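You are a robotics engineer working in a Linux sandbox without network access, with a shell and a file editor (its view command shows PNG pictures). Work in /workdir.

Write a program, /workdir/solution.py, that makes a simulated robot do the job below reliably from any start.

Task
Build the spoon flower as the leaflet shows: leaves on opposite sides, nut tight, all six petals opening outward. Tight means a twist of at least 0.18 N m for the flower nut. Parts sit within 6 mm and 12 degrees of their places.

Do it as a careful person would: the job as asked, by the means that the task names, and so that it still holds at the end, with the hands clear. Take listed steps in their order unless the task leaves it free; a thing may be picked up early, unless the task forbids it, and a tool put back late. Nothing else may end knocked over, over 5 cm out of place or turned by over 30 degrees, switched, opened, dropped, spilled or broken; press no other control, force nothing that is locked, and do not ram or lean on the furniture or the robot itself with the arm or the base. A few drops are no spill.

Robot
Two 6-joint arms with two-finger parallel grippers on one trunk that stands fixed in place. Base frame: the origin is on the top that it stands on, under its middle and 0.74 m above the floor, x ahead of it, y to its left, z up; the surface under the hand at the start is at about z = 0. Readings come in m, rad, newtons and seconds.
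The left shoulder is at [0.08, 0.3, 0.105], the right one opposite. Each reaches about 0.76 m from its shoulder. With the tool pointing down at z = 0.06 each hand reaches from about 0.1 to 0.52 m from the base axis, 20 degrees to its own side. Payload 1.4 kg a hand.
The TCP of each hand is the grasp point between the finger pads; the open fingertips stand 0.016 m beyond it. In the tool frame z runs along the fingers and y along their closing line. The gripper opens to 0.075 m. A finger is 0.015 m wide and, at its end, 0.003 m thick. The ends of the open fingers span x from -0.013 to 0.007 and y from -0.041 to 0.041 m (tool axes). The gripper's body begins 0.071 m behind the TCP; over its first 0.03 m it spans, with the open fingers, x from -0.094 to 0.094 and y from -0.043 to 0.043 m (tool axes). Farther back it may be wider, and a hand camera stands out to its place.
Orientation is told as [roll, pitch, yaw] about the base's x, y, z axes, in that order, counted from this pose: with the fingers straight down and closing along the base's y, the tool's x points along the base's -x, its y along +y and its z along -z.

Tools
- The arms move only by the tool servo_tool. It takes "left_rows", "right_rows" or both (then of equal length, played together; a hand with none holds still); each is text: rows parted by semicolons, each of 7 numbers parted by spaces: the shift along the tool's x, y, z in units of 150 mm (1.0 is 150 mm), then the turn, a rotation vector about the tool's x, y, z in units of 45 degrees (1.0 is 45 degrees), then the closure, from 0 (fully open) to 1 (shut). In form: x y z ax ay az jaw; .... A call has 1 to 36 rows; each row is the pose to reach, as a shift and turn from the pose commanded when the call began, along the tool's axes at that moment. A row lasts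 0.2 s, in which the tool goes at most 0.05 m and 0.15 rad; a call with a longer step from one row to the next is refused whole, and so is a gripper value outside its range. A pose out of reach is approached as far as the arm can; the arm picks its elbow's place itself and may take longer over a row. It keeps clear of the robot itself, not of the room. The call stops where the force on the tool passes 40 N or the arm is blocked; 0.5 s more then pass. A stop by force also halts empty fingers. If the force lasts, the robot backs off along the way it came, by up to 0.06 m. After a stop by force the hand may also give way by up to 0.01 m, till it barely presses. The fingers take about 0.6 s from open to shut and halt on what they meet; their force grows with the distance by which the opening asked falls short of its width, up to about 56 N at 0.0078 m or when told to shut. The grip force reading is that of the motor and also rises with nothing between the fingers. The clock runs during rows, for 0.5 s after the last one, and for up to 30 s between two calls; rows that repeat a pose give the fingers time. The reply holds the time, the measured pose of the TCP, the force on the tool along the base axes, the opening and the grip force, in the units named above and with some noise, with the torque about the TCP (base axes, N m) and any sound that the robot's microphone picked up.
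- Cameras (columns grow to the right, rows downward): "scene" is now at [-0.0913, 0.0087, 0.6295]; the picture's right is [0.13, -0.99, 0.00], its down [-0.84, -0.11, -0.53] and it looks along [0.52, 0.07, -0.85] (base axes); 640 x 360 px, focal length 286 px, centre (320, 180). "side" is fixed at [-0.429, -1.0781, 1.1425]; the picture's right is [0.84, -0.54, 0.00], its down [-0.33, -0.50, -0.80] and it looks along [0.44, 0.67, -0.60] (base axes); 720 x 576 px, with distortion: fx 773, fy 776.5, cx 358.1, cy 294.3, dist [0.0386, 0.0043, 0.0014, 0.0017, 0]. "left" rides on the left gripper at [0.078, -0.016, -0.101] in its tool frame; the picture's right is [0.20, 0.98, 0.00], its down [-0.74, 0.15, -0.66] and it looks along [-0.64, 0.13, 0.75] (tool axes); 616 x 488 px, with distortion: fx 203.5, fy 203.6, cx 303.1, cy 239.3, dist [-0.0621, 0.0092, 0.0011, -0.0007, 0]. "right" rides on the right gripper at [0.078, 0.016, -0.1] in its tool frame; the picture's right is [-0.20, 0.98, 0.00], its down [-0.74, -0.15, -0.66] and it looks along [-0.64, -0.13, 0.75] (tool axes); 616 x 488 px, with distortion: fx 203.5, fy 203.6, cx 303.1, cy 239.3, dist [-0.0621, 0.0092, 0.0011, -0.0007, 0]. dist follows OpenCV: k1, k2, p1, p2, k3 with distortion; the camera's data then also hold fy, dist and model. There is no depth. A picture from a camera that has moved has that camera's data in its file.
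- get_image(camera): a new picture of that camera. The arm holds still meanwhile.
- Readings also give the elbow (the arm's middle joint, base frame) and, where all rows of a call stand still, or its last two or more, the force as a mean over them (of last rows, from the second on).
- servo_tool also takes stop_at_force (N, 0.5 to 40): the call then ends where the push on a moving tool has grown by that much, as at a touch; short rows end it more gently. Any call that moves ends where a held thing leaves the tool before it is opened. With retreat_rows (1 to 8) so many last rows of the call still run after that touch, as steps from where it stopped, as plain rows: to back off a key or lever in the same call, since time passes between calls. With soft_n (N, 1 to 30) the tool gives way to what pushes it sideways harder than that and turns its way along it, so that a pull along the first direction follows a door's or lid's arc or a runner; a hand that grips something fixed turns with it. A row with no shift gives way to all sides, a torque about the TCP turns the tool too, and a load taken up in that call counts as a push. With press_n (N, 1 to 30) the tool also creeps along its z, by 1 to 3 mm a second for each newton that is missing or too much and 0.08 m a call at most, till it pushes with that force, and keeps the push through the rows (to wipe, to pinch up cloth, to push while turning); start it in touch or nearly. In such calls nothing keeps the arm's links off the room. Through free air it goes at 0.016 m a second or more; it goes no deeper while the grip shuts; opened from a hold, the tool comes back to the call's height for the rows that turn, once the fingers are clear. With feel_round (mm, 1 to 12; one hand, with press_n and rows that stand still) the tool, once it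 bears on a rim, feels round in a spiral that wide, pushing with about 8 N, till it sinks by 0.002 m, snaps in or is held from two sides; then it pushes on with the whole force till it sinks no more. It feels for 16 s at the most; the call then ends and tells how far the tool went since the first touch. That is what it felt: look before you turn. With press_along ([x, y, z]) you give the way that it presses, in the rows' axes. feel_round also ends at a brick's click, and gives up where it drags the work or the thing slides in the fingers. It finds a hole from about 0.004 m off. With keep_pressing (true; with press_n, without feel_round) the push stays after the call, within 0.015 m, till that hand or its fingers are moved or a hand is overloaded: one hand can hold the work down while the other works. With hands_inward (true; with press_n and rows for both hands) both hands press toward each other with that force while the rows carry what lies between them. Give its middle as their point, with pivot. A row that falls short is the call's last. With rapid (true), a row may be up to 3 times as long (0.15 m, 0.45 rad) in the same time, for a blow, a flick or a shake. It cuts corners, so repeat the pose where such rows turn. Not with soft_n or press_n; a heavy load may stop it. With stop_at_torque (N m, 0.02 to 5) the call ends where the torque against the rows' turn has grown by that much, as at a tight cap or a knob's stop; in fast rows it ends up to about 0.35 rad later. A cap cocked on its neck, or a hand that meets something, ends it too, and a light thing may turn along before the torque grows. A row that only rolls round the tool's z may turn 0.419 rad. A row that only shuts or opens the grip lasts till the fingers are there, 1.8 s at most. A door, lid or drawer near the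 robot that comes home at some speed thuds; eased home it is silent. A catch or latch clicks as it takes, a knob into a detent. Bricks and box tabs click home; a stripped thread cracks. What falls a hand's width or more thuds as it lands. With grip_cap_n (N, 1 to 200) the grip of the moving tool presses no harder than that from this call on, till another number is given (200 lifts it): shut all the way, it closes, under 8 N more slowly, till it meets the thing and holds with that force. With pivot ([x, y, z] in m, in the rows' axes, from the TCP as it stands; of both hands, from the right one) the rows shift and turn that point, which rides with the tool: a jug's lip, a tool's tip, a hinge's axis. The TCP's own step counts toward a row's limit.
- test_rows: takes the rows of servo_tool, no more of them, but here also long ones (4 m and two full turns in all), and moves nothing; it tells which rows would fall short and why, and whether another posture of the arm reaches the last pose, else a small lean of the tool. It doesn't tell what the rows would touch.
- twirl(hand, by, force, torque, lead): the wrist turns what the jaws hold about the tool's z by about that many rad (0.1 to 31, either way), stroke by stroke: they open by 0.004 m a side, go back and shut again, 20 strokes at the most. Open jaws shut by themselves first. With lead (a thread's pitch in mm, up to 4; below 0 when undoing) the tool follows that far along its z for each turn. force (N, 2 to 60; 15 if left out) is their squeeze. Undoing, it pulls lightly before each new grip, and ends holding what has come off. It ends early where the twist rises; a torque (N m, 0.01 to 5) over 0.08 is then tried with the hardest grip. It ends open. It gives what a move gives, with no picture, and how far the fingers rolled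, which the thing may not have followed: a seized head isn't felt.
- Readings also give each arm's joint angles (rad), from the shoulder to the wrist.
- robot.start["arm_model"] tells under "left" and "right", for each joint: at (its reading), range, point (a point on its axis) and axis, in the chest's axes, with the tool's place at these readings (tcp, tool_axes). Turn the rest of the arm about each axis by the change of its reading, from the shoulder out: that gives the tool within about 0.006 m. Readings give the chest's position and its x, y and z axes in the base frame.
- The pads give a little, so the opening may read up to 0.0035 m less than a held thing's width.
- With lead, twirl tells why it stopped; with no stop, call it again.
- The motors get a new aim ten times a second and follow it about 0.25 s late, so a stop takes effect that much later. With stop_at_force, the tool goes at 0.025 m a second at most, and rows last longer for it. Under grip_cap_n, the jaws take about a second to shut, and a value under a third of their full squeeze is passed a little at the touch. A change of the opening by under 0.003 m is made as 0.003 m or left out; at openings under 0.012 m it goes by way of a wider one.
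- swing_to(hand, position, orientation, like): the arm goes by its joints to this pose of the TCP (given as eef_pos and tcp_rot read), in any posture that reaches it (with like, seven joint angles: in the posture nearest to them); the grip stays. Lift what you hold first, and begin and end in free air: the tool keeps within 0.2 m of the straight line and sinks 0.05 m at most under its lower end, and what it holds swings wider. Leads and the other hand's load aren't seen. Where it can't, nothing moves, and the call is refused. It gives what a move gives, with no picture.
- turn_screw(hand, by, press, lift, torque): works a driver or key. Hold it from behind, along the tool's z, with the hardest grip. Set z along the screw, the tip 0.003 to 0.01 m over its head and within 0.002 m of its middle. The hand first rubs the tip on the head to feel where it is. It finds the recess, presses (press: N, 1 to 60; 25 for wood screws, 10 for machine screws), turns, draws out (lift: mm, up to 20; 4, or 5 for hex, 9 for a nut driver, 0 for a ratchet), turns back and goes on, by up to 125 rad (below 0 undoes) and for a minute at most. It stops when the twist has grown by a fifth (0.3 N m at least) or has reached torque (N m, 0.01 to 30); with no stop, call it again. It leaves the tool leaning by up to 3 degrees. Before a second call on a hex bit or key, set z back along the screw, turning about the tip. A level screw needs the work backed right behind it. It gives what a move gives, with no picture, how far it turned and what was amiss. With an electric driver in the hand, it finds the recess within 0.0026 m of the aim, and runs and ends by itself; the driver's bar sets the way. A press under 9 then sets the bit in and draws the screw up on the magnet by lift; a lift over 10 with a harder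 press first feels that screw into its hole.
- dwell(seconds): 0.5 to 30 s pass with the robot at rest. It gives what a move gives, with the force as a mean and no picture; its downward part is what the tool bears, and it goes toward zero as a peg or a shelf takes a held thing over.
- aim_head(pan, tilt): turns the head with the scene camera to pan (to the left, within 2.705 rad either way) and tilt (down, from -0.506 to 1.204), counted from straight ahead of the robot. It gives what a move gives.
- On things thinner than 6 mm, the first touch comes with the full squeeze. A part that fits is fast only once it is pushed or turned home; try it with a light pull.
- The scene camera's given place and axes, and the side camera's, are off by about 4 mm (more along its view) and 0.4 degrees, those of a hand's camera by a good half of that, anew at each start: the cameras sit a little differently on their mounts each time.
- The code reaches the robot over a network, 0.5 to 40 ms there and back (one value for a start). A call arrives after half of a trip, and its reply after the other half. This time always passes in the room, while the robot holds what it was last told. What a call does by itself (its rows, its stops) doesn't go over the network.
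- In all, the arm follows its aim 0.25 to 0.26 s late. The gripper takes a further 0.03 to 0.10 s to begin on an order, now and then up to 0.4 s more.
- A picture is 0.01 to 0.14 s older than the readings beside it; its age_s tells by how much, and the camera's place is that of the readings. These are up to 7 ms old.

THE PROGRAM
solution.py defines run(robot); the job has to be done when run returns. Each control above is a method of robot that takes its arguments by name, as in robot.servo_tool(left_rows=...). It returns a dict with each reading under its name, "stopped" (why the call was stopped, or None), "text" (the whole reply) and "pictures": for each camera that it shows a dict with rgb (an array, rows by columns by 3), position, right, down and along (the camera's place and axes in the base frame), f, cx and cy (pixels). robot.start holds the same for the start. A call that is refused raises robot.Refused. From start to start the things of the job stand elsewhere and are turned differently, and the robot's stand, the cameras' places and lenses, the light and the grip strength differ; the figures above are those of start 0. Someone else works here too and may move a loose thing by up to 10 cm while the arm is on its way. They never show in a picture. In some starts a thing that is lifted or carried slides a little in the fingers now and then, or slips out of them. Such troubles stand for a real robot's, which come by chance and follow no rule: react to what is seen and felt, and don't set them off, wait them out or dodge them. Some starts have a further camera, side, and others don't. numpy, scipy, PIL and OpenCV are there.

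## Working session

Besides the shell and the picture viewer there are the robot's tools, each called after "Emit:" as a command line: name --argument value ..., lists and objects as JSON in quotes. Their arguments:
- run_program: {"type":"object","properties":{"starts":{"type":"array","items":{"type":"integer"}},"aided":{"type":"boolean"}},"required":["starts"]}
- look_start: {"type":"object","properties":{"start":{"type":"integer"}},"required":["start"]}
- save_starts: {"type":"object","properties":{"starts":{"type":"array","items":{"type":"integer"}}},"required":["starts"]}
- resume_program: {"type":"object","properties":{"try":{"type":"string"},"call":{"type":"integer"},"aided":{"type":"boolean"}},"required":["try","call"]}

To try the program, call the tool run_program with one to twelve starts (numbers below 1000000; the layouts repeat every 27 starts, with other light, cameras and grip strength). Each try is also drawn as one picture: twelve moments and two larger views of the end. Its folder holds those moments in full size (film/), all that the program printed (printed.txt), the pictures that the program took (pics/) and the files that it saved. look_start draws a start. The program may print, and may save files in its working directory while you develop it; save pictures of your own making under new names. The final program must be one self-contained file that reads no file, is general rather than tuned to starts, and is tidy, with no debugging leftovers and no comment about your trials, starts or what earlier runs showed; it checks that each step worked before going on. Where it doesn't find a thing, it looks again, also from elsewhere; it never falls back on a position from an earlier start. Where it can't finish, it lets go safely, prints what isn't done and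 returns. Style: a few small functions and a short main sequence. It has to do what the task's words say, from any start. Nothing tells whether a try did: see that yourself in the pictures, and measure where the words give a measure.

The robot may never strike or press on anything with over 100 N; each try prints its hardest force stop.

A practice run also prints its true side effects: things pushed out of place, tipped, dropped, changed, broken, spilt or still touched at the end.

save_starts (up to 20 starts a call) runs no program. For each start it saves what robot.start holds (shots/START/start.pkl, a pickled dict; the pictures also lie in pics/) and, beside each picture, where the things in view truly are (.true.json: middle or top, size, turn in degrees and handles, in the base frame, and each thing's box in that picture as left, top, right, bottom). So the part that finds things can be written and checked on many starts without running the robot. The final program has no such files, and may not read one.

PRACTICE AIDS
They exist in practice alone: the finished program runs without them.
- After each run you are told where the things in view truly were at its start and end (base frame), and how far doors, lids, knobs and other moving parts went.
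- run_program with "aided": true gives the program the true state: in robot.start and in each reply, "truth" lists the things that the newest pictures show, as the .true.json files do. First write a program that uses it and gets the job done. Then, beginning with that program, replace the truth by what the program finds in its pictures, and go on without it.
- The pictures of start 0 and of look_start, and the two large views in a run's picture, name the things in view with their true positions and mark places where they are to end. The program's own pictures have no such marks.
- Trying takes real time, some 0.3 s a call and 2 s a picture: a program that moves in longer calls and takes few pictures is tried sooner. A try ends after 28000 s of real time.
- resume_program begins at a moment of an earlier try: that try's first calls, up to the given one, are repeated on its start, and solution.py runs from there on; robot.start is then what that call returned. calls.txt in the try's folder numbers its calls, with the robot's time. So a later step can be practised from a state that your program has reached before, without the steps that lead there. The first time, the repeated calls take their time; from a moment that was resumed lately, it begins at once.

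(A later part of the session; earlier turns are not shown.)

```bash
cd /workdir; cat src/d_fit.py src/e_arm.py
```

```text
# ---------------------------------------------------------------- fitting shapes to the edges in pictures

TONES = np.float32([[0.25, 0.5, 0.25], [2, -2, 0], [1, 1, -2]]).T


def tones(view):
    """Lightness and two colour channels, all independent of the exposure."""
    return np.log(cv2.GaussianBlur(view.smooth, (0, 0), 0.6)) @ TONES


def sample(image, pixels):
    flat = pixels.reshape(-1, 2).astype(np.float32)
    flat = np.pad(flat, ((0, -len(flat) % 512 or 512 * (not len(flat))), (0, 0))).reshape(-1, 512, 2)
    values = cv2.remap(image, flat, None, cv2.INTER_LINEAR, borderMode=cv2.BORDER_REPLICATE)
    return values.reshape(flat.size // 2, -1)[:pixels.size // 2].reshape(pixels.shape[:-1] + image.shape[2:])


def outline(shape, T, view, screens=()):
    """Points (in the shape's frame) of the edges that the view shows, and their outward normals in the picture."""
    eye = apply(inv(T), view.eye)[0]
    point, along, left, right = np.swapaxes(shape.edges, 0, 1)
    a, b = ((eye - point) * left).sum(1) > 0, ((eye - point) * right).sum(1) > 0
    keep = (a != b) | (a & b & ((left * right).sum(1) < 0.7))
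    point, along = point[keep], along[keep] * np.where(a[keep], -1, 1)[:, None]
    keep = view.inside(view.project(apply(T, point)))
    for solid in shape.solids:
        keep &= ~solid.hides(eye, point, -0.1 * MM)
    for solids, S in list(screens) + ([(hand_solids(view.gap), view.hand)] if view.arm else []):
        for solid in solids:
            keep &= ~solid.hides(apply(inv(S), view.eye)[0], apply(inv(S) @ T, point), 0.8 * MM)
    point, along = point[keep], along[keep]
    step = view.project(apply(T, point + along * MM)) - view.project(apply(T, point))
    return point, unit(step)[:, ::-1] * [1, -1]


def slopes(view, pixels, normals, reach):
    """Offsets along the normals, and how sharply the tone changes there."""
    offsets = np.arange(-reach - 1, reach + 1.01, 0.5)
    strip = sample(view.smooth, pixels[:, None] + offsets[:, None] * normals[:, None])
    return offsets[1:-1], norm((strip[:, 2:] - strip[:, :-2]) / strip.mean(1, keepdims=True) @ TONES, axis=-1)


def nearest_edges(view, pixels, normals, reach):
    """How far along its normal each pixel is from an edge, and how clear that edge is (0 to 1)."""
    offsets, slope = slopes(view, pixels, normals, reach)
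    peak = (slope[:, 1:-1] >= slope[:, :-2]) & (slope[:, 1:-1] >= slope[:, 2:])
    merit = peak * np.sqrt(slope[:, 1:-1]) * np.exp(-0.7 * (offsets[1:-1] / reach) ** 2)
    i, k = np.arange(len(pixels)), merit.argmax(1) + 1
    before, at, after = slope[i, k - 1], slope[i, k], slope[i, k + 1]
    between = np.clip(0.5 * (before - after) / (before - 2 * at + after - 1e-9), -0.5, 0.5)
    return offsets[k] + 0.5 * between, peak[i, k - 1] * at ** 2 / (at ** 2 + 0.04 ** 2)


def shifted_edges(view, pixels, normals, reach):
    """The same for the one shift of all the pixels that lays them best on edges."""
    offsets, slope = slopes(view, pixels, normals, reach)
    shifts = np.mgrid[-reach:reach + 1, -reach:reach + 1].reshape(2, -1)
    miss = normals @ shifts[:, norm(shifts, axis=0) <= reach]
    met = np.take_along_axis(slope / (slope + 0.06), np.round(2 * (miss - offsets[0])).astype(int), 1)
    best = (met - 0.1 * (miss / reach) ** 2).sum(0).argmax()
    return miss[:, best], met[:, best]


def colour_edges(view, pixels, outward, reach, colour):
    """The same for the edges at which that colour ends."""
    width = 5 if reach > 15 else 3
    offsets = np.arange(-reach - width, reach + width + 1)
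    strip = sample(view.colours, (pixels[:, None] + offsets[:, None] * outward[:, None]).round()) == list(COLOURS).index(colour)
    drop = ndimage.correlate1d(strip / width, [1] * width + [0] + [-1] * width)[:, width:-width]
    best = (drop - 0.2 * (offsets[width:-width] / reach) ** 2).argmax(1)
    return offsets[width + best], (drop[np.arange(len(best)), best] > 0.7) * view.shows(pixels) * 0.3


def evidence(shape, T, view, reach, screens=(), colour=None):
    """Normal equations for the twist that takes the shape's edges to those in the picture, and how well each is met."""
    points, normals = outline(shape, T, view, screens)
    points = apply(T, points)
    pixels = view.project(points)
    if reach > 5 and colour and hasattr(view, "colours"):
        miss, clear = colour_edges(view, pixels, normals, reach, colour)
    else:
        miss, clear = (shifted_edges if reach > 5 else nearest_edges)(view, pixels, normals, reach)
    pull = ((view.project(points + 1e-5 * np.eye(3)[:, None]) - pixels) * normals).sum(-1).T / 1e-5
    J = np.c_[pull, np.cross(points, pull)]
    density = min(1, view.f[0] * 2 * MM / norm(T[:3, 3] - view.eye))
    trust = density * clear / (1 + (miss / (0.35 * reach)) ** 2) ** 2 / (0.4 * reach) ** 2
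    return J.T @ (J * trust[:, None]), J.T @ (trust * miss), clear * np.exp(-0.5 * (miss / 0.6) ** 2)


def fit(shape, T, views, spread, reaches=(4, 3, 2, 2, 1.5, 1.5), screens=(), loose=0.7 * MM, colour=None, frame=None):
    """Refines a pose. The spread tells how far it may move along and about the frame's axes, or else its own.
    Each camera may be off by loose across its ray, and by more along it, since a thing's size tells little of
    its distance. Returns the pose and how well each of its edge points is met."""
    start, offsets, middle = T, np.zeros((len(views), 3)), apply(T, shape.edges[:, 0].mean(0))[0]
    axes = adjoint(np.eye(4) if frame is None else inv(T) @ frame) * spread
    doubts = [loose ** 2 * np.eye(3) + np.outer(ray, ray) * 0.05 ** 2 for ray in [middle - view.eye for view in views]]
    weight = inv(block_diag(axes @ axes.T, *doubts))
    for reach in reaches:
        H, g, found = weight.copy(), -weight @ np.r_[untwist(inv(start) @ T), offsets.ravel()], [np.zeros(1)]
        for k, view in enumerate(views):
            seen = shift(*offsets[k]) @ T
            A, b, met = evidence(shape, seen, view, reach, screens, colour)
            M = np.c_[adjoint(seen), np.kron(np.eye(len(views))[k], np.eye(6, 3))]
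            H, g, found = H + M.T @ A @ M, g + M.T @ b, found + [met]
        change = np.linalg.solve(H, g)
        T, offsets = T @ twist(change[:6]), offsets + change[6:].reshape(-1, 3)
    return T, np.concatenate(found)


def best_fit(shape, starts, views, spread, *more, **options):
    """The best of the fits from several poses."""
    return max((fit(shape, T, views, spread, *more, **options) for T in starts), key=lambda each: (each[1] - 0.25).sum())


def search(shape, T, views, spread, *more, frame=None, **options):
    """The best fit from that pose and from random ones within the spread, and then from others ever nearer to it."""
    frame = T if frame is None else frame
    for scale in 1, 0.6, 0.3:
        starts = [T] + [frame @ twist(jolt) @ inv(frame) @ T for jolt in RNG.normal(0, scale, (8, 6)) * spread]
        T, met = best_fit(shape, starts, views, spread, *more, frame=frame, **options)
    return T, met


def calibrate(arms, views, things, reaches):
    """Adjusts the arms' errors and the things' poses together till all pictures agree."""
    starts = [thing.T for thing in things]
    blocks = [error_weight(arm.side) for arm in arms] + [np.diag(JOINT_NOISE ** -2)] * len(views)
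    blocks += [np.diag(thing.spread ** -2) for thing in things]
    weight, cuts = block_diag(*blocks), np.cumsum([len(block) for block in blocks])[:-1]
    column = dict(zip([*arms, *views, *things], np.split(np.arange(len(weight)), cuts)))
    for reach in reaches:
        state = np.concatenate([arm.errors - ERROR_MEAN for arm in arms] + [view.noise for view in views]
                               + [untwist(inv(start) @ thing.T) for start, thing in zip(starts, things)])
        H, g = weight.copy(), -weight @ state
        for view in views:
            motion = view.motion()
            for thing in things:
                if norm(thing.middle - view.eye) < 0.55:
                    A, b, _ = evidence(thing.shape, thing.T, view, reach, colour=KINDS[thing.kind][0])
                    M, k = np.c_[-motion, adjoint(thing.T)], np.r_[column[view.arm], column[view], column[thing]]
                    H[np.ix_(k, k)] += M.T @ A @ M
                    g[k] += M.T @ b
        change = np.linalg.solve(H, g)
        for arm in arms:
            arm.errors = arm.errors + change[column[arm]]
        for view in views:
            view.noise = view.noise + change[column[view]]
            view.place()
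        for thing in things:
            thing.T = thing.T @ twist(change[column[thing]])
# ---------------------------------------------------------------- arms

WIGGLE = np.array([0.4, 0.42, -0.7, 0.8, 0.8, 0.8]) * DEG   # twice this, to and fro, just frees the joints from friction
STIFFNESS = np.array([80, 80, 80, 10, 10, 10])              # of the joints, in N m per rad


class Arm:
    """An arm, with the model that turns its readings into true poses."""

    def __init__(self, robot, side):
        self.robot, self.side = robot, side
        self.errors, self.play = ERROR_MEAN.copy(), np.zeros(6)
        self.q, self.jaw, self.bias = None, 0.0, np.zeros(6)
        self.read(robot.start)
        self.resume()

    def read(self, reply):
        T = shift(*reply[self.side + "_eef_pos"])
        T[:3, :3] = Rotation.from_euler("xyz", reply[self.side + "_tcp_rot"]).as_matrix()
        q = backward(self.side, T @ DOWN)
        if self.q is not None:
            self.play = np.clip(self.play + np.where(abs(q - self.q) > 0.1 * DEG, q - self.q, 0) / (0.25 * DEG), -1, 1)
        self.q, self.gap, self.reply = q, reply[self.side + "_finger_gap"], reply

    def resume(self):
        """Makes the present pose the commanded one."""
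        self.command = forward(self.side, self.q)
        angles = Rotation.from_matrix((self.command @ DOWN)[:3, :3]).as_euler("xyz")
        self.read(self.robot.swing_to(hand=self.side, position=self.command[:3, 3].tolist(), orientation=angles.tolist()))

    @property
    def base(self):
        return shift(*SHOULDER[self.side]) @ twist(self.errors[13:19]) @ shift(*-SHOULDER[self.side])

    def mount(self):
        return MOUNT[self.side] @ twist(self.errors[-6:])

    def offsets(self, q):
        return self.errors[:6] + self.errors[12] * sag(self.side, q)

    def true(self, q):
        return self.base @ forward(self.side, q + self.offsets(q))

    @property
    def pose(self):
        return self.true(self.q - self.errors[6:12] * self.play)

    def joints(self, T):
        """The readings at which the hand has that true pose."""
        q = backward(self.side, inv(self.base) @ T)
        return q - self.offsets(q - self.errors[:6])

    def send(self, path, **options):
        """Commands one set of joint angles a row."""
        for at in range(0, len(path), 36):
            poses = forward(self.side, np.array(path[at:at + 36]))
            rows = [np.r_[untwist(T) / np.repeat([0.15, np.pi / 4], 3), self.jaw] for T in inv(self.command) @ poses]
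            text = "; ".join(" ".join(f"{x:.7f}" for x in row) for row in rows)
            self.read(self.robot.servo_tool(**{self.side + "_rows": text}, **options))
            self.command = poses[-1]
            if self.reply["stopped"] or any("out of reach" in key for key in self.reply):
                reason = self.reply["stopped"] or "out of reach"
                self.resume()
                raise Failed(f"the {self.side} arm stopped: {reason}")

    def steps(self, path, stride=1.0):
        """The way through these joint angles, cut into rows."""
        rows, last = [], backward(self.side, self.command)
        for q in path:
            T = forward(self.side, np.linspace(last, q, 12))
            moves = np.array([untwist(step) for step in inv(T[:-1]) @ T[1:]])
            size = 11 * max(norm(moves[:, :3], axis=1).max() / 0.04, norm(moves[:, 3:], axis=1).max() / 0.125)
            rows += list(np.linspace(last, q, max(1, int(np.ceil(size / stride))) + 1)[1:])
            last = q
        return rows

    def travel(self, path, stride=1.0):
        self.send(self.steps(path, stride) + [path[-1]] * 2)

    def wiggle(self, path, strength=2.3, fade=4):
        """Follows the path with a slight tremble, which frees the joints from friction and then dies away."""
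        sizes = np.r_[np.full(len(path), strength), np.linspace(strength, 1.4, fade + 1)[1:], 0]
        path = np.array(list(path) + [path[-1]] * (fade + 1))
        size = WIGGLE + [0, abs(sag(self.side, path[-1])[1]), 0, 0, 0, 0]     # a loaded shoulder has more friction
        self.send(path - self.bias + np.outer(sizes * (-1) ** np.arange(len(sizes)), size), rapid=True)
        self.play = np.zeros(6)

    def settle(self, T, within=0.6 * MM, tries=3):
        """Brings the hand, in free air, exactly to a pose nearby."""
        for _ in range(tries):
            q = self.joints(T)
            self.wiggle(self.steps([q], 0.3), 3.1, 10)
            self.bias = np.clip(self.bias + 0.4 * (self.q - q), -0.7 * DEG, 0.7 * DEG)
            if norm((self.pose - T)[:3, 3]) < within:
                break

    def glide(self, start, end, step=2 * MM, strength=2.3):
        """Moves the hand slowly along a straight line."""
        move = untwist(inv(start) @ end)
        n = max(2, int(np.ceil(max(norm(move[:3]) / step, norm(move[3:]) / (15 * step)))))
        self.wiggle(self.joints(np.array([start @ twist(move * (i + 1) / n) for i in range(n)])), strength)

    def press(self, T, point, force):
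        """With the hand in that pose, pushes a point of it straight down for a moment.
        A command that merely lay lower would push it sideways as well."""
        q = self.joints(T)
        give = (adjoint(shift(*-point)) @ jacobian(self.side, q))[2] / STIFFNESS
        self.wiggle(q - np.outer(force * np.minimum(np.arange(1, 10) / 4, 1), give))
        self.send([self.q])

    def grip(self, gap, force=200):
        """Opens the fingers to that gap, or for 0 shuts them with that force."""
        self.jaw = float(np.clip(1 - gap / 0.075, 0, 1))
        self.send([backward(self.side, self.command)] * (2 if gap else 6), grip_cap_n=force)
```

```bash
cd /workdir; cat src/f_room.py src/g_world.py src/h_grasp.py
```

```text
# ---------------------------------------------------------------- keeping clear of things

def chain(p, q, radius, n):
    """Balls (x, y, z, radius) along a line, from millimetres."""
    return np.c_[np.linspace(p, q, n), np.full(n, radius)] * MM


def finger_balls():
    balls = []
    for z in (14.5, 10, 4, -3, -12, -24, -40, -58):
        radius, back = 1.5 + (16 - z) * 0.116, -8.5 - (16 - z) * 0.89
        balls.append(chain((6.5 - radius, radius, z), (back + radius, radius, z), radius, 5))
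    return np.vstack(balls)


FINGER_BALLS = finger_balls()
HAND_BALLS = np.vstack([chain((-16, y, -90), (-86, y, -90), 25, 4) for y in (-25, 0, 25)]
                       + [chain((-44, 0, -125), (-44, 0, -170), 35, 2), chain((0, 0, -130), (70, 0, -130), 14, 4)])
LENS_BALL = np.array([[92, 20, -120, 24]]) * MM
LINK_BALLS = {1: chain((0, 0, 60), (0, 0, 264), 42, 5), 2: np.r_[chain((0, -18, 0), (0, 18, 0), 45, 2),
              chain((-60, 0, 50), (-60, 0, 245), 38, 5)],
              3: np.r_[chain((0, 0, 37), (0, 0, 74), 45, 2), chain((-40, 0, 74), (-70, 0, 74), 31, 2)]}
GUARD = chain((-20, -40, -90), (-20, 40, -90), 45, 2)   # the hand as the robot's own guard against collisions sees it
TRUNK = np.vstack([chain((0, 0, 10), (0, 0, 50), 50, 2), chain((0, 0, 80), (-120, 0, 450), 30, 10)]
                  + [chain(s / MM - [0, 0, 85], s / MM, 73, 3) for s in SHOULDER.values()])


def carry(T, balls):
    centres = apply(T, balls[:, :3])
    return np.concatenate([centres, np.broadcast_to(balls[:, 3:], centres.shape[:-1] + (1,))], -1)


def hand_balls(side, gap):
    finger = FINGER_BALLS + [0, gap / 2, 0, 0]
    return np.vstack([finger, finger * [1, -1, 1, 1], HAND_BALLS, LENS_BALL * [1, 1 if side == "right" else -1, 1, 1]])


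def body(arm, q, gap):
    """Balls that cover the hand, and others that cover the arm."""
    hand = arm.true(q)
    F = frames(arm.side, backward(arm.side, hand))
    links = np.concatenate([carry(F[j], balls) for j, balls in LINK_BALLS.items()], -2)
    return carry(hand, hand_balls(arm.side, gap)), links


def apart(balls, others):
    """The least distance between two sets of balls."""
    centres = norm(balls[..., :, None, :3] - others[..., None, :, :3], axis=-1)
    return (centres - balls[..., :, None, 3] - others[..., None, :, 3]).min((-1, -2))


class Space:
    """The free space of one arm, as things stand."""

    def __init__(self, arm, other, points, limits):
        self.arm, self.tree, self.limits = arm, cKDTree(points, balanced_tree=False, compact_nodes=False), limits
        self.other = np.array([[0, 0, -9, 0]])
        if other:
            hand, links = body(other, other.q, other.gap)
            self.other = np.vstack([hand[:2 * len(FINGER_BALLS):7], hand[2 * len(FINGER_BALLS):], links])

    def free(self, balls):
        """How far the balls are from the things and from the bench."""
        distance = self.tree.query(balls[..., :3], distance_upper_bound=0.09)[0]
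        return (np.minimum(distance, balls[..., 2]) - balls[..., 3]).min(-1)

    def clearance(self, q, gap, load=None):
        """The room left at these joint angles; all but the fingers need 8 mm more."""
        hand, links = body(self.arm, q, gap)
        fingers, bulk = np.split(hand, [2 * len(FINGER_BALLS)], -2)
        outer = np.concatenate([fingers[..., ::7, :], bulk], -2)
        whole = np.concatenate([outer, links], -2)
        inside = np.minimum(whole[..., :3] - self.limits[0], self.limits[1] - whole[..., :3]).min(-1) - whole[..., 3]
        guard = np.concatenate([outer, carry(self.arm.true(q), GUARD)], -2)
        room = [self.free(bulk), self.free(links), apart(guard, TRUNK), apart(guard, links[..., :5, :]),
                apart(links[..., 5:, :], TRUNK), apart(whole, self.other) - 2 * MM, inside.min(-1)]
        room = np.minimum(np.min(room, 0) - 8 * MM, self.free(fingers))
        if load is not None:
            load = carry(self.arm.true(q), load)
            room = np.min([room, self.free(load), apart(load[..., ::5, :], np.r_[TRUNK, self.other])], 0)
        return np.where(slack(q) > 0, room, -1)

    def advance(self, a, b, gap, load, ends, margin):
        """How far the straight way between joint angles stays clear by the margin, or near its ends by what they have."""
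        q = np.linspace(a, b, 2 + int(abs(b - a).max() / 0.04))
        tips = forward(self.arm.side, q)[:, :3, 3]
        need = np.min([np.minimum(room - MM + 12 * margin * norm(tips - tip, axis=1), margin) for tip, room in ends], 0)
        for at in range(0, len(q), 12):
            tight = np.flatnonzero(self.clearance(q[at:at + 12], gap, load) < need[at:at + 12])
            if len(tight):
                return q[max(0, at + tight[0] - 2)]
        return b

    def route(self, start, goal, gap, load=None):
        """Joint angles that lead to the goal: two trees of free ways grow, mostly upward, till they meet."""
        side, pair = self.arm.side, np.array([start, goal])
        ends = list(zip(forward(side, pair)[:, :3, 3], self.clearance(pair, gap, load)))
        for margin in (15 * MM, 8 * MM, 2 * MM) if ends[1][1] > -8 * MM else ():
            advance = functools.partial(self.advance, gap=gap, load=load, ends=ends, margin=margin)
            trees, new = [[[start]], [[goal]]], [start]
            for attempt in range(200):
                grown, facing = trees[attempt % 2], trees[1 - attempt % 2]
                if attempt:
                    way = grown[RNG.integers(len(grown)) * RNG.integers(2)]
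                    raised = shift(*RNG.normal(0, 0.02 + attempt * 5e-4, 2), RNG.uniform(0.02, 0.2)) @ forward(side, way[-1])
                    aim = np.clip(backward(side, raised) + RNG.normal(0, attempt * 3e-3, 6), LOW + 0.1, HIGH - 0.1)
                    new = way + [advance(way[-1], aim)]
                    if norm(new[-1] - way[-1]) < 0.05:
                        continue
                    grown.append(new)
                rest = min(facing, key=lambda way: norm(way[-1] - new[-1]))
                end = advance(rest[-1], new[-1])
                if end is new[-1]:
                    way = (new + rest[::-1])[::1 - 2 * (attempt % 2)]
                    for i in range(len(way)):
                        far = next((k for k in range(len(way) - 1, i + 1, -1) if advance(way[i], way[k]) is way[k]), i + 1)
                        del way[i + 1:far]
                    return way[1:]
                if norm(end - rest[-1]) > 0.05:
                    facing.append(rest + [end])
        raise Blocked(f"no free way for the {side} arm")
# ---------------------------------------------------------------- what is known of the bench

FOLDED = np.array([0, -20, 75, 80, 0, 0]) * DEG
FIXTURES = "stand", "stem board", "petal board"
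# The steps of the leaflet: the part, its height on the stand in mm and its turn in degrees.
STEPS = [("sleeve", 20, 0), ("leaf", 56, 0), ("sleeve", 68, 0), ("leaf", 104, 180), ("sleeve", 116, 0), ("holder", 152, 0),
         ("disc", 170, 0), ("nut", 185, 0)] + [("petal", 156.8, yaw) for yaw in (0, 120, 240, 60, 180, 300)]
LEAF, HOLDER, NUT = 1, 5, 7


class Part:
    def __init__(self, kind, T, score=1.0):
        self.kind, self.shape, self.T, self.score = kind, SHAPES[kind], T, score
        self.arm, self.hold, self.width = None, None, None
        self.spread = np.array([0.03, 0.03, 1e-4, 1e-4, 1e-4, 0.2] if kind in FIXTURES else [5 * MM] * 3 + [0.1] * 3)

    @property
    def middle(self):
        return apply(self.T, self.shape.middle)[0]

    def load(self):
        """Balls that cover the part, in the frame of the hand that holds it."""
        points = apply(self.hold, thin(self.shape.skin, 5 * MM))
        return np.c_[points, np.full(len(points), MM)]


class World:
    def __init__(self, robot):
        self.robot, self.left, self.right = robot, Arm(robot, "left"), Arm(robot, "right")
        self.arms, self.parts, self.end = (self.left, self.right), [], None
        self.built, self.tight = {}, False                      # for each step done, its part's pose on the stand
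        self.stand = Part("stand", turn("z", -np.pi / 2))       # its x is the way that the first leaf points
        self.clutter, self.limits = np.array([[0, 0, -1.0]]), np.array([[-0.35, -0.8, -1], [0.9, 0.9, 2]])

    def other(self, arm):
        return self.right if arm is self.left else self.left

    def look(self, arm=None):
        """A picture by the arm's camera, or else by the head's."""
        camera, balls = arm.side if arm else "scene", [np.minimum(TRUNK, [9, 9, 9, 45 * MM])]
        for each in self.arms:
            hand, links = body(each, each.q, each.gap)
            balls += [links + [0, 0, 0, 10 * MM]] + ([] if each is arm else [hand + [0, 0, 0, 3 * MM]])
        return View(self.robot.get_image(camera=camera)["pictures"][camera], arm, np.vstack(balls))

    def loose(self, kind):
        return [part for part in self.parts if part.kind == kind]

    def to_do(self):
        return [step for step in range(len(STEPS)) if step not in self.built]

    def seat(self, step):
        """Where the part of a step belongs."""
        kind, height, yaw = STEPS[step]
        if kind == "petal":
            holder = self.built.get(HOLDER, np.eye(4))
            return self.stand.T @ turn("z", heading(holder[:3, 0]) + yaw * DEG) @ shift(21 * MM, 0, height * MM)
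        return self.stand.T @ turn("z", yaw * DEG) @ shift(z=height * MM)

    def record(self, step, T):
        """Notes that the part of a step sits on the stand in that pose, or for None that it does not."""
        self.built.pop(step, None)
        if T is not None:
            self.built[step] = inv(self.stand.T) @ T
        pieces = [(SHAPES["stand"], np.eye(4))] + [(SHAPES[STEPS[k][0]], pose) for k, pose in self.built.items()]
        self.stand.shape = Shape([apply(pose, solid.points) / MM for shape, pose in pieces for solid in shape.solids],
                                 [apply(pose, rim * MM) / MM for shape, pose in pieces for rim in shape.rims])

    def held(self, arm):
        return next((part for part in self.parts if part.arm is arm), None)

    def space(self, arm, without=(), alone=False, later=False):
        """The arm's free space. Alone, the other arm is taken to be out of the way; later, the flower to be finished."""
        for part in self.parts:
            if part.arm:
                part.T = part.arm.pose @ part.hold
        things = [part for part in self.parts if part.arm is not arm and part not in without]
        things += [Part(STEPS[step][0], self.seat(step)) for step in self.to_do() if later]
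        points = np.vstack([self.clutter] + [apply(part.T, part.shape.skin) for part in things])
        return Space(arm, None if alone else self.other(arm), points, self.limits)

    def follow(self, arm, goal):
        """Takes the arm to these joint angles along a free way."""
        part = self.held(arm)
        for q in self.space(arm).route(arm.q, goal, arm.gap, part and part.load()):
            arm.travel([q])

    def make_room(self, arm, poses):
        """Sends the other arm off if it is in the way of these hand poses."""
        q, part = arm.joints(poses), self.held(arm)
        with_it, alone = (self.space(arm, alone=alone).clearance(q, arm.gap, part and part.load()) for alone in (False, True))
        if (with_it < np.minimum(alone, 10 * MM)).any():
            self.park(self.other(arm))

    def move(self, arm, T):
        """Takes the hand to a pose, if need be after sending the other arm off."""
        self.make_room(arm, T)
        try:
            self.follow(arm, arm.joints(T))
        except Blocked:
            self.park(self.other(arm))
            self.follow(arm, arm.joints(T))

    def open(self, arm, gap):
        """Sets the empty fingers to that gap, if need be after drawing back from what is near."""
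        space = self.space(arm)
        if min(space.clearance(arm.q, each) for each in np.linspace(arm.gap, gap, 8)) < 3 * MM:
            self.park(arm)
        arm.grip(gap)

    def park(self, arm):
        """Folds the arm up, turned away from the other one."""
        folded = FOLDED + np.outer([25, 10, 0, -10], [DEG if arm is self.left else -DEG, 0, 0, 0, 0, 0])
        self.follow(arm, folded[np.minimum(self.space(arm).clearance(folded, arm.gap), 0.02).argmax()])
# ---------------------------------------------------------------- choosing a grasp

PAD = shift(2 * MM, 0, 11.5 * MM)      # the spot on the finger pads that meets a part
SPARE, LIFT = 12 * MM, 35 * MM         # how much wider than a part the fingers open, and from how far they come
AROUND, OVER = range(0, 360, 12), range(-180, 180, 6)
FACES = BOWLS["petal"] @ shift(12 * MM, 0, -3 * MM) @ turn("x", np.pi / 2)
# How a part is held to be mounted: its width there, the spots, and the hand's headings, tilts and best tilt.
MAIN_GRASPS = [("sleeve", 16, [shift(z=25 * MM)], AROUND, range(0, 91, 9), 54),
               ("leaf", 18, [shift(z=6 * MM), shift(z=8.5 * MM)], (-150, -30, 30, 150), range(-20, 66, 5), 55),
               ("holder", 47.2, [shift(z=12.5 * MM)], range(30, 360, 60), range(-10, 46, 5), 25),
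               ("disc", 30, [shift(z=7.7 * MM)], AROUND, range(0, 41, 5), 20),
               ("nut", 25, [shift(z=19 * MM)], AROUND, range(20, 41, 5), 30),
               ("petal", 36, [shift(21.3 * MM, 0, 50.1 * MM)], (0, 180), range(-180, 180, 4), 58),
               ("petal", 7, [FACES], (0, 180), OVER, 50)]
# How it is held so that the other hand can take it over.
OTHER_GRASPS = [("sleeve", 16, [shift(z=7 * MM)], AROUND, range(90, 181, 9), 120),
                ("leaf", 6, [shift(22 * MM, 0, 9.5 * MM)], (0, 180), OVER, 150),
                ("holder", 52, [shift(z=2 * MM)], AROUND, range(135, 181, 9), 180),
                ("disc", 30, [shift(z=0.3 * MM)], AROUND, range(140, 181, 8), 180),
                ("nut", 15.6, [shift(z=5 * MM)], AROUND, range(72, 181, 9), 135),
                ("petal", 6, [shift(z=9 * MM), shift(z=19 * MM)], (0, 180), OVER, 100),
                ("petal", 39, [BOWLS["petal"] @ shift(-3 * MM)], (-25, 25, 155, 205), range(-60, 61, 6), 0)]


class Grasps:
    """Poses of the hand in a part's frame, the merit of each, and how wide the part is there."""

    def __init__(self, poses, merit, width):
        self.poses, self.merit, self.width = poses, merit, width

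    def rated(self, room, least=-2 * MM):
        """Those that have at least that much room, which adds to their merit; the best come first."""
        merit = self.merit + np.minimum(room, 4 * MM) + 3 * np.minimum(room - MM, 0)
        order = np.argsort(-merit)
        order = order[room[order] >= least]
        return Grasps(self.poses[order], merit[order], self.width)

    def some(self, count):
        """The best and a few others."""
        keep = np.unique(np.geomspace(1, len(self.merit), count).astype(int)) - 1 if len(self.merit) > count else slice(None)
        return Grasps(self.poses[keep], self.merit[keep], self.width)

    @property
    def best(self):
        return self.merit.max(initial=-np.inf)


def family(kind, width, spots, yaws, tilts, best):
    poses = np.array([spot @ pointing(yaw * DEG, tilt * DEG) @ inv(PAD) for spot in spots for yaw in yaws for tilt in tilts])
    balls = carry(poses, hand_balls("left", (width + 4) * MM))
    poses = poses[(cKDTree(SHAPES[kind].skin).query(balls[..., :3])[0] - balls[..., 3]).min(1) > MM]
    return Grasps(poses, -abs(np.arccos(-poses[:, 2, 2].clip(-1, 1)) / DEG - best) * 0.05 * MM, width * MM)


@functools.cache
def grasps(kind, main=True):
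    return [family(*row) for row in (MAIN_GRASPS if main else OTHER_GRASPS) if row[0] == kind]


def room_along(space, stations):
    """The least clearance over stations, each a stack of hand poses and a gap. Near the joints' limits it counts less."""
    q = [space.arm.joints(poses) for poses, _ in stations]
    ease = np.min([slack(each) for each in q], 0)
    room = np.where(ease > 3 * DEG, (ease / DEG - 2) * 0.4 * MM, -1)
    for each, (_, gap) in zip(q, stations):
        good = room > -2 * MM
        if good.any():
            room[good] = np.minimum(room[good], space.clearance(each[good], gap))
    return room


def to_pick(space, T, choice, least=-2 * MM):
    """The grasps with which the hand can come down on a part that lies in that pose."""
    poses, width = T @ choice.poses, choice.width
    stations = [(shift(z=lift) @ poses, width + SPARE) for lift in (0, LIFT / 3, LIFT)] + [(poses, width)]
    return choice.rated(room_along(space, stations), least)


def resting(kind, pitch):
    """The pose of a part that rests in that pitch on the bench, at the origin."""
    lean = turn("y", pitch * DEG)
    skin = apply(lean, SHAPES[kind].skin)
    return shift(*-skin[:, :2].mean(0), -skin[:, 2].min()) @ lean


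def pitch_of(part):
    return max(KINDS[part.kind][1], key=lambda pitch: turn("y", pitch * DEG)[2, :3] @ part.T[2, :3])


def from_above(kind, pitch, choice):
    """The grasps that keep the hand off the bench, wherever a part may lie in that pitch."""
    balls = carry(resting(kind, pitch) @ choice.poses, hand_balls("left", choice.width + SPARE))
    fingers, bulk = np.split(balls[..., 2] - balls[..., 3], [2 * len(FINGER_BALLS)], 1)
    return choice.rated(np.minimum(fingers.min(1), bulk.min(1) - 8 * MM), 1.5 * MM)


def free_places(space, kind, pitches):
    """Random poses in which a part could rest on the bare bench."""
    for _ in range(1500):
        place = shift(*RNG.uniform([0.1, -0.3], [0.5, 0.45])) @ turn("z", RNG.uniform(0, 2 * np.pi))
        place = place @ resting(kind, RNG.choice(pitches))
        points = apply(place, SHAPES[kind].skin[::10])
        if space.tree.query(points)[0].min() > 22 * MM and (points < space.limits[1] - 0.1).all():
            yield place


def ways_to_move(world, part, later=False):
    """Each arm with the grasps in which it can pick the part up."""
    spaces = [world.space(arm, [part], alone=True, later=later) for arm in world.arms]
    return [(space.arm, to_pick(space, part.T, choice).some(30))
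            for space in spaces for choice in grasps(part.kind) + grasps(part.kind, False)]


def ease(world, part, later=False):
    return max(choice.best for _, choice in ways_to_move(world, part, later))


def better_place(world, part, taker, wanted):
    """An arm, its grasps and a place to put the part, from where the taker can pick it up as wanted."""
    spaces = {arm: world.space(arm, [part], alone=True, later=True) for arm in world.arms}
    ways, found = ways_to_move(world, part), []
    for count, place in enumerate(free_places(spaces[taker], part.kind, [pitch_of(part)])):
        after = to_pick(spaces[taker], place, wanted.some(30), MM).best
        for arm, choice in ways:
            if choice.best > -1 and (after > -1 or count % 10 == 0):
                there = to_pick(spaces[arm], place, choice)
                merit = there.best + max(after, -0.05) - norm(place[:2, 3] - [0.25, 0]) / 100
                found += [(merit, arm, there, place)] * len(there.poses[:1])
        if count > 60 and sum(merit > -0.02 for merit, *_ in found) > 8:
            break
    if not found:
        raise Failed(f"no way to move a {part.kind}")
    return max(found, key=first)[1:]
```

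```bash
cd /workdir; cat src/i_find.py src/j_survey.py
```

```text
# ---------------------------------------------------------------- finding things in pictures

# Colours, as two channels less those of the bench.
COLOURS = {"bench": (0, 0), "wood": (0.34, 0.75), "green": (-0.65, 0.15), "orange": (0.8, 0.95), "yellow": (0.35, 1.5),
           "steel": (-0.07, -0.22), "slate": (-0.15, -0.48)}
# Each kind of thing: its colour and the pitches in which it can lie.
KINDS = {"stand": ("slate", [0]), "stem board": ("wood", [0]), "petal board": ("wood", [0]),
         "holder": ("steel", [0, 180]), "petal": ("steel", [58, -130]), "leaf": ("green", [20, -160]),
         "sleeve": ("green", [0, 90]), "disc": ("orange", [0]), "nut": ("yellow", [0, 93, 180])}
# Turns that leave a part's outline much the same.
TWINS = {kind: [frame @ turn(axis, np.pi) @ inv(frame) for axis in "xyz"] for kind, frame in BOWLS.items()}
TWINS["holder"] = turn("z", np.array([15, 30, 45]) * DEG)
PITCH = 3 * MM


def grid(x, y, z, pitch):
    return np.stack(np.meshgrid(*[np.arange(a, b + pitch / 2, pitch) for a, b in (x, y, z)], indexing="ij"), -1)


def bench_tone(views, cells):
    """The tone in which these pictures mostly show the cells."""
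    tone = np.vstack([sample(tones(view), view.project(cells))[view.shows(view.project(cells))] for view in views])
    usual = np.median(tone, 0)
    for share in 0.6, 0.4, 0.3, 0.2, 0.2:
        usual = tone[np.argsort((abs(tone - usual) / [0.5, 0.1, 0.15]).max(1))[:int(len(tone) * share) + 1]].mean(0)
    return usual


def colours(tone):
    """The number of each pixel's colour."""
    label = norm(tone[:, :, None, 1:] - np.float32(list(COLOURS.values())), axis=-1).argmin(-1).astype(np.uint8)
    for ground, scale in (0, [0.3, 9, 9]), (1, [9, 9, 0.2]):    # steel mirrors the bench and the wood, but not quite
        odd = np.zeros(label.shape)
        for width in 9, 2, 1, 1:
            bare = np.float32((label == ground) & (odd < width))
            usual = cv2.blur(bare[..., None] * tone, (91, 91)) / (cv2.blur(bare, (91, 91))[..., None] + 1e-3)
            odd = norm((tone - usual) / np.float32(scale), axis=-1)
        label[(label == ground) & (odd > 1)] = list(COLOURS).index("steel")
    return label


def vote(view, cells, labels):
    """The label that the view sees at each cell, and how much its vote weighs."""
    pixels = view.project(cells)
    return sample(labels, pixels.round()), view.shows(pixels) / np.maximum(norm(cells - view.eye, axis=-1), 0.25) ** 3


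class Votes:
    """For each small cell above the bench, the share of the cameras that see it in each colour."""

    def __init__(self, views, end):
        self.cells = grid((-0.05, 0.7), (end - 0.9, end + 0.03), (0, 0.06), PITCH).astype(np.float32)
        self.share = np.zeros((len(COLOURS),) + self.cells.shape[:-1], np.float32)
        self.weight, self.views = np.full_like(self.share[0], 10), []
        cells = self.cells[30:180:3, 50:-10:3, 0]
        self.bench = {arm: bench_tone([view for view in views if view.arm is arm], cells) for arm in {v.arm for v in views}}
        for view in views:
            self.add(view)

    def add(self, view):
        self.views.append(view)
        view.colours = colours(tones(view) - self.bench[view.arm])
        for row, cells in enumerate(self.cells.reshape(len(self.cells), -1, 3)):
            seen, weight = (each.reshape(self.weight.shape[1:]) for each in vote(view, cells, view.colours))
            self.weight[row] += weight
            self.share[:, row] += (np.equal.outer(range(len(COLOURS)), seen) - self.share[:, row]) * (weight / self.weight[row])

    def at(self, colour, points):
        index = np.moveaxis((points - self.cells[0, 0, 0]) / PITCH, -1, 0)
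        return ndimage.map_coordinates(self.share[list(COLOURS).index(colour)], index, order=1, mode="nearest")

    def peaks(self, kind, count):
        """Places where the kind's colour stands out in a patch of about its size."""
        size = np.sort(np.ptp(SHAPES[kind].points, axis=0))[0 if kind == "stand" else 1] / PITCH / 3.5
        share = self.share[list(COLOURS).index(KINDS[kind][0])]
        patch = ndimage.gaussian_filter(share, (size, size, 1)) - ndimage.gaussian_filter(share, (2 * size, 2 * size, 1))
        top = patch.max(2)
        i, j = np.nonzero((top == ndimage.maximum_filter(top, int(2 * size) + 1)) & (top > 0.025))
        return self.cells[i, j, patch[i, j].argmax(1)][np.argsort(-top[i, j])[:count]].astype(float)

    def nearest(self, point):
        return sorted((v for v in self.views if v.shows(v.project(point))), key=lambda v: norm(v.eye - point))[:8]


@functools.cache
def probes(kind, pitch):
    """The pose of a thing that lies at the origin in that pitch, points just inside its outline and others just outside."""
    lying = np.eye(4) if kind in FIXTURES else resting(kind, pitch)
    skin = apply(lying, SHAPES[kind].skin)
    skin = skin[skin[:, 2] < (0.021 if kind == "stand" else 1)]
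    width, seen = np.ptp(skin[:, 1]), skin[RNG.integers(len(skin), size=9000)]
    step = unit(RNG.normal(size=seen.shape) * [1, 1, 0]) * RNG.uniform(6 * MM, 6 * MM + width / 5, (len(seen), 1))
    outside = cKDTree(skin[:, :2]).query((seen + step)[:, :2])[0] > 4 * MM
    return lying, seen[outside][:150], (seen + step)[outside][:150]


def guess(votes, kind, pitch, place, yaw):
    """The pose near that place and yaw that best suits the votes, and how well it does."""
    colour, (lying, inside, outside) = KINDS[kind][0], probes(kind, pitch)
    size = np.ptp(inside[:, :2], axis=0).max()
    tries = RNG.uniform(-1, 1, (300, 4)) * [size / 5, size / 5, 8 * MM, np.pi / 2] + [*place[:2], 5 * MM, yaw]
    for scale in 0.7, 0.4, 0.2, 0.1, 0:
        tries[:, 2] = tries[:, 2].clip(0, 11 * MM * (size < 0.1))
        T = shift(*tries[:, :3].T) @ turn("z", tries[:, 3])
        merit = (votes.at(colour, apply(T, inside)) - votes.at(colour, apply(T, outside))).mean(1)
        order = np.argsort(-merit)
        tries = tries[order[:20]].repeat(8, 0) + RNG.normal(0, scale, (160, 4)) * [size / 12, size / 12, 8 * MM, 0.4]
    return T[order[0]] @ lying, merit[order[0]]


def examine(votes, kind, place, earlier=(), rounds=1):
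    """The part of that kind that best suits the pictures of that place. Its score is the share of its edges that they show."""
    shape, (colour, pitches), views = SHAPES[kind], KINDS[kind], votes.nearest(place)

    def best_of(poses, reaches=(5, 4, 3, 2, 2, 1.5)):
        return best_fit(shape, poses, views, [8 * MM] * 3 + [10 * DEG] * 3, reaches, loose=1.2 * MM, colour=colour)

    guesses = [guess(votes, kind, pitch, place, yaw) for pitch in pitches for yaw in (0, np.pi)]
    guesses = [T for T, merit in guesses if merit > 0.15]
    if len(views) < 2 or not guesses:
        return Part(kind, shift(*place), 0)
    T, met = best_of(guesses, (10, 8, 6, 6, 4, 3, 2, 2, 1.5))
    for _ in range(rounds if met.mean() > 0.28 else 0):
        T, met = best_of([T, *earlier] + [T @ twin for twin in TWINS.get(kind, ())])
        jolts = RNG.normal(size=(3, 6)) * np.repeat([1.5 * MM, 5 * DEG], 3)
        T, met = best_of([T] + [T @ shift(*shape.middle) @ twist(jolt) @ shift(*-shape.middle) for jolt in jolts])
    return Part(kind, T, met.mean())


def clutter(views, things, end):
    """Points on all else that stands on the bench: columns as high as most cameras see something unknown."""
    cells = grid((0.13, 0.73), (end - 0.9, end - 0.04), (0, 0.28), 2 * PITCH).astype(np.float32)
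    known = np.vstack([apply(thing.T, thing.shape.skin) for thing in things])
    against, votes = np.zeros((2,) + cells.shape[:-1], np.float32)
    for view in views:
        printed = norm(np.gradient(tones(view)[..., 0]), axis=0) > 0.04
        unknown = cv2.morphologyEx(np.uint8(printed | (view.colours > 0)), cv2.MORPH_CLOSE, np.ones((13, 13)))
        covered = np.zeros_like(unknown)
        for thing in things:
            for solid in thing.shape.solids:
                pixels = view.project(apply(thing.T, solid.points))
                cv2.fillConvexPoly(covered, cv2.convexHull(pixels.astype(np.int32)), 1)
        seen, weight = vote(view, cells, unknown & ~cv2.dilate(covered, np.ones((7, 7))))
        against, votes = against + weight * (1 - seen), votes + weight
    filled = np.minimum.accumulate(against <= 0.3 * votes, -1)
    filled &= filled[..., 2:3] & (cKDTree(known[:, :2]).query(cells[..., :1, :2])[0] > 0.01)
    return cells[filled & ~ndimage.binary_erosion(filled)].astype(float)
# ---------------------------------------------------------------- looking over the bench

def bench_end(view):
    """The y of the bench's left end."""
    cells = grid((-0.05, 0.5), (-0.2, 1.1), (0, 0), 4 * MM)[:, :, 0]
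    pixels = view.project(cells)
    tone, shown = sample(tones(view), pixels), view.shows(pixels)
    usual = np.median(tone[shown & (abs(cells) < 0.2).all(-1)], 0)
    bare = shown & (abs(tone - usual) < [0.55, 0.1, 0.15]).all(-1)
    label = cv2.connectedComponents(bare.astype(np.uint8))[1]
    bare &= np.bincount(label.ravel())[label] > 400
    return cells[0, np.flatnonzero(bare.sum(0) > 8)[-1], 1]


def wake(world):
    """Lifts both hands and finds the bench's end."""
    for arm in world.arms:
        arm.travel([FOLDED + [arm.q[0], 0, 0, 0, 0, 0]])
    world.robot.aim_head(pan=0.4, tilt=1.05)
    world.end = bench_end(world.look())
    world.limits[1, 1] = world.end + 0.045


def outlooks(arm, points, distances, rises):
    """Random hand poses in reach, and their cameras, that look down on one of the points from those distances and slopes."""
    def draw(low, high):
        return RNG.uniform(low, high, 30000)

    camera = (shift(*RNG.choice(points, 30000).T) @ turn("z", draw(-np.pi, np.pi)) @ turn("y", np.arccos(-draw(*rises)))
              @ shift(z=-np.exp(draw(*np.log(distances)))) @ turn("z", draw(-np.pi, np.pi))
              @ turn("x", draw(-0.3, 0.7)) @ turn("y", draw(-0.7, 0.7)))
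    camera = camera[slack(arm.joints(camera @ inv(arm.mount()))) > 0.12]
    return camera @ inv(arm.mount()), camera


def in_sight(arm, cameras, targets, margin):
    """Which targets lie in the picture of each camera pose, by that margin beside the arm's own hand."""
    P = apply(inv(cameras), targets)
    shown = (abs(P[..., :2]) + 2 * margin < [1.3, 1.05] * P[..., 2:]).all(-1)
    for solid in hand_solids(arm.gap):
        shown[shown] = ~solid.hides(arm.mount()[:3, 3], apply(arm.mount(), P[shown]), margin)
    return shown


def lookouts(world, arm, targets, count, covered):
    """Hand poses that show the targets from near by, above all those that are little covered so far."""
    hand, camera = outlooks(arm, targets, (0.2, 0.42), (0.7, 1))
    q, eye = arm.joints(hand), camera[:, :3, 3]
    good = np.flatnonzero((camera[:, 2, 2] < -0.55) & (abs(eye[:, 2] - 0.27) < 0.09) & (hand[:, 2, 3] > 0.16))[:2500]
    good = good[world.space(arm).clearance(q[good], arm.gap) > 15 * MM]
    q, hand, eye = q[good], hand[good], eye[good, None]
    worth = in_sight(arm, camera[good], targets, 5 * MM) * eye[..., 2] / np.maximum(norm(targets - eye, axis=-1), 0.28) ** 5
    chosen = []
    for _ in range(count if len(good) else 0):
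        best = np.log(20 + covered + worth).sum(1).argmax()
        chosen.append(best)
        covered += worth[best]
        worth[norm(eye - eye[best], axis=(1, 2)) < 0.08] *= 0.2
    return hand[sorted(chosen, key=lambda i: q[i, 5])]


def tour(world):
    """Pictures of the work place by both hands' cameras. The hands keep above all that may stand there."""
    targets = grid((0.02, 0.62), (world.end - 0.76, world.end), (0, 0), 0.05).reshape(-1, 3)
    for arm in world.arms:
        world.park(arm)
    top = world.stand.shape.points[:, 2].max() + 6 * MM
    world.clutter = np.vstack([world.clutter, grid((0.26, 0.54), (-0.8, 1), (top, top), 0.01).reshape(-1, 3),
                               grid((0.54, 0.8), (-0.8, 1), (0.2, 0.28), 0.01).reshape(-1, 3)])
    views, covered = [], np.zeros(len(targets))
    for arm, count in (world.right, 10), (world.left, 14):
        for T in lookouts(world, arm, targets, count, covered):
            with contextlib.suppress(Failed):
                world.move(arm, T)
                views.append(world.look(arm))
        world.park(arm)
    return views


def viewpoint(space, point, eyes, rises, size):
    """The hand pose from which the camera adds most to what these eyes tell of a thing of that size at the point.
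    It looks down at a slope between the rises. Returns the doubt that is left and the pose."""
    def told(eye):
        ray = unit(point - eye)
        return (np.eye(3) - ray[:, :, None] * ray[:, None]) / np.maximum(norm(point - eye, axis=1), 0.1 + size)[:, None, None] ** 2

    arm = space.arm
    hand, camera = outlooks(arm, [point], (0.09 + size, 0.5), rises)
    good = in_sight(arm, camera, point, 20 * MM)[:, 0]
    hand, eye = hand[good], camera[good, :3, 3]
    doubt = np.trace(inv(told(np.reshape(eyes, (-1, 3))).sum(0) + told(eye) + 5 * np.eye(3)), axis1=1, axis2=2)
    for some in np.array_split(np.argsort(doubt), 1 + len(doubt) // 100):
        sight = point + unit(eye[some] - point)[:, None] * np.arange(size, 0.09 + size, 2 * MM)[:, None]
        some = some[space.tree.query(sight)[0].min(1) > 3 * MM]
        for i in some[space.clearance(arm.joints(hand[some]), arm.gap) > 10 * MM]:
            if apart(np.c_[np.linspace(point, eye[i], 60), np.zeros(60)], space.other) > 3 * MM:
                return doubt[i], hand[i]
    return np.inf, None


def look_closer(world, point, count, rises, size, used=()):
    """Near pictures of a point from different sides, and from others than those already used."""
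    views = []
    for _ in range(count):
        eyes = [view.eye for view in [*used, *views]]
        doubt, T, arm = min(((*viewpoint(world.space(arm, alone=True), point, eyes, rises, size), arm) for arm in world.arms),
                            key=first)
        with contextlib.suppress(Failed):
            if T is not None:
                world.move(arm, T)
                if apart(np.c_[np.linspace(point, (T @ arm.mount())[:3, 3], 30), np.full(30, size)], world.space(arm).other) < 0:
                    world.park(world.other(arm))
                views.append(world.look(arm))
    return views


def find_fixtures(world, views):
    """Finds the stand and the boards, and by them the errors of the arms."""
    votes, things = Votes(views, world.end), []
    for kind in FIXTURES:
        places = [p for p in votes.peaks(kind, 8) if all(norm((p - thing.middle)[:2]) > 0.1 for thing in things)]
        T, merit = max((guess(votes, kind, 0, p, 0) for p in places), key=lambda each: each[1], default=(None, 0))
        if merit < 0.15:
            raise Failed(f"the {kind} is not in sight")
        things.append(Part(kind, T))
    calibrate(world.arms, views, things, (50, 40, 30, 24, 18, 12, 8, 6, 4, 3, 2, 2))
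    for board in things[1:]:
        ways = [board.T, board.T @ turn("z", np.pi)]
        board.T = max(ways, key=lambda T: sum(evidence(board.shape, T, view, 2)[2].sum() for view in views))
    return things


def find_parts(world, votes, kind, count, earlier):
    """Adds the parts of a kind to the world; doubtful ones are looked at again from near by."""
    def is_new(part):
        alike = [apply(p.T, p.shape.skin) for p in world.parts if p.kind == "stand" or KINDS[p.kind][0] == KINDS[kind][0]]
        skin = apply(part.T, part.shape.skin)
        return (cKDTree(np.vstack(alike)).query(skin)[0] < 4 * MM).mean() < 0.35 and -6 * MM < skin[:, 2].min() < 0.03

    places = votes.peaks(kind, 2 * count + 6)
    guesses = [examine(votes, kind, p, [T for T in earlier if norm(apply(T, SHAPES[kind].middle) - p) < 0.025]) for p in places]
    for part in sorted(guesses, key=lambda each: -each.score):
        if len(world.loose(kind)) < count and part.score > 0.3 and is_new(part):
            if part.score < 0.66:
                for view in look_closer(world, part.middle, 2, (0.55, 1), 0.04):
                    votes.add(view)
                part = examine(votes, kind, part.middle, [part.T], 2)
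            if part.score > 0.4 and is_new(part):
                world.parts.append(part)


def flats(stand, views):
    """How far the stem's flats are turned in the stand's frame, by the steps in tone across the stem."""
    turns, cells = np.arange(-30, 30) * DEG, grid((0, 0), (-7 * MM, 7 * MM), (0.135, 0.166), 0.1 * MM)[0]
    merit = np.zeros(len(turns))
    for view in views:
        eye = apply(inv(stand), view.eye)[0]
        strip = sample(tones(view), view.project(apply(stand @ turn("z", heading(eye)), cells)))
        step = np.sqrt(np.median(norm(np.gradient(ndimage.uniform_filter1d(strip, 30, 1), axis=0), axis=-1), 1))
        step -= ndimage.gaussian_filter1d(step, 8)
        angles = wrap(turns - heading(eye), np.pi / 3)[:, None] + np.array([-90, -30, 30, 90]) * DEG
        corners = np.sin(angles) / (1 / (4.65 * MM) - np.cos(angles) / norm(eye[:2]))
        alone = np.minimum(np.diff(corners, prepend=-1), np.diff(corners, append=1)).clip(max=MM) / (2 * MM) + 0.5
        shifts = np.linspace(-MM, MM, 21)[:, None, None]
        merit += (alone * np.interp(corners + shifts, cells[:, 0, 1], step)).sum(-1).max(0)
    return turns[merit.argmax()]


def by_leaves(stand, votes):
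    """How far the stand is turned in its frame, by where the pictures show its leaves."""
    turns, skin = np.arange(-180, 180, 2) * DEG, stand.shape.skin
    blades = skin[(norm(skin[:, :2], axis=1) > 0.035) & (abs(skin[:, 2] - 0.1) < 0.055)][::20]
    points = apply(stand.T @ turn("z", turns), blades)
    seen = [vote(view, points, view.colours) for view in votes.views]
    return turns[sum(weight * (label == list(COLOURS).index("green")) for label, weight in seen).sum(1).argmax()]


def level(part):
    """Takes a part that seems nearly to lie as it would on level ground to do just that."""
    up = turn("y", pitch_of(part) * DEG)[2, :3]
    lean = np.cross(up, part.T[2, :3])
    if norm(lean) * np.ptp(part.shape.points, axis=0).max() < 4 * MM:
        part.T = part.T @ shift(*part.shape.middle) @ twist(np.r_[0, 0, 0, lean]) @ shift(*-part.shape.middle)


def survey(world):
    """Looks over the bench and finds the stand, the loose parts and all that is in the way."""
    stand, views = world.stand, tour(world)
    things = find_fixtures(world, views)
    votes = Votes(views, world.end)
    stand.T = shift(*things[0].T[:2, 3]) @ turn("z", heading(stand.T[:3, 0]))
    if LEAF in world.built:
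        stand.T = stand.T @ turn("z", by_leaves(stand, votes))
    earlier, world.parts = world.parts, [stand] + things[1:]
    world.clutter = clutter(views, world.parts, world.end)
    world.limits[0, 2] = 0.045          # till the loose parts are known, the hands keep above them
    kinds = [STEPS[step][0] for step in world.to_do()]
    for kind in "holder", "petal", "leaf", "sleeve", "disc", "nut":
        if kind in kinds:
            find_parts(world, votes, kind, kinds.count(kind), [part.T for part in earlier if part.kind == kind])
    near = look_closer(world, apply(stand.T, [0, 0, 0.16])[0], 4, (0.1, 0.6), 0.035 if HOLDER in world.built else 0.012)
    world.limits[0, 2] = -1
    calibrate(world.arms, votes.views + near, world.parts, (12, 10, 8, 6, 4, 3, 2, 2, 1.5))
    for part in world.parts[len(FIXTURES):]:
        level(part)
    yaw = heading(stand.T[:3, 0])
    if LEAF not in world.built:
        yaw = wrap(yaw + flats(stand.T, near) + np.pi / 2, np.pi / 3) - np.pi / 2
    stand.T = shift(*stand.T[:3, 3]) @ turn("z", yaw)
    world.clutter = clutter(views, world.parts, world.end)
```

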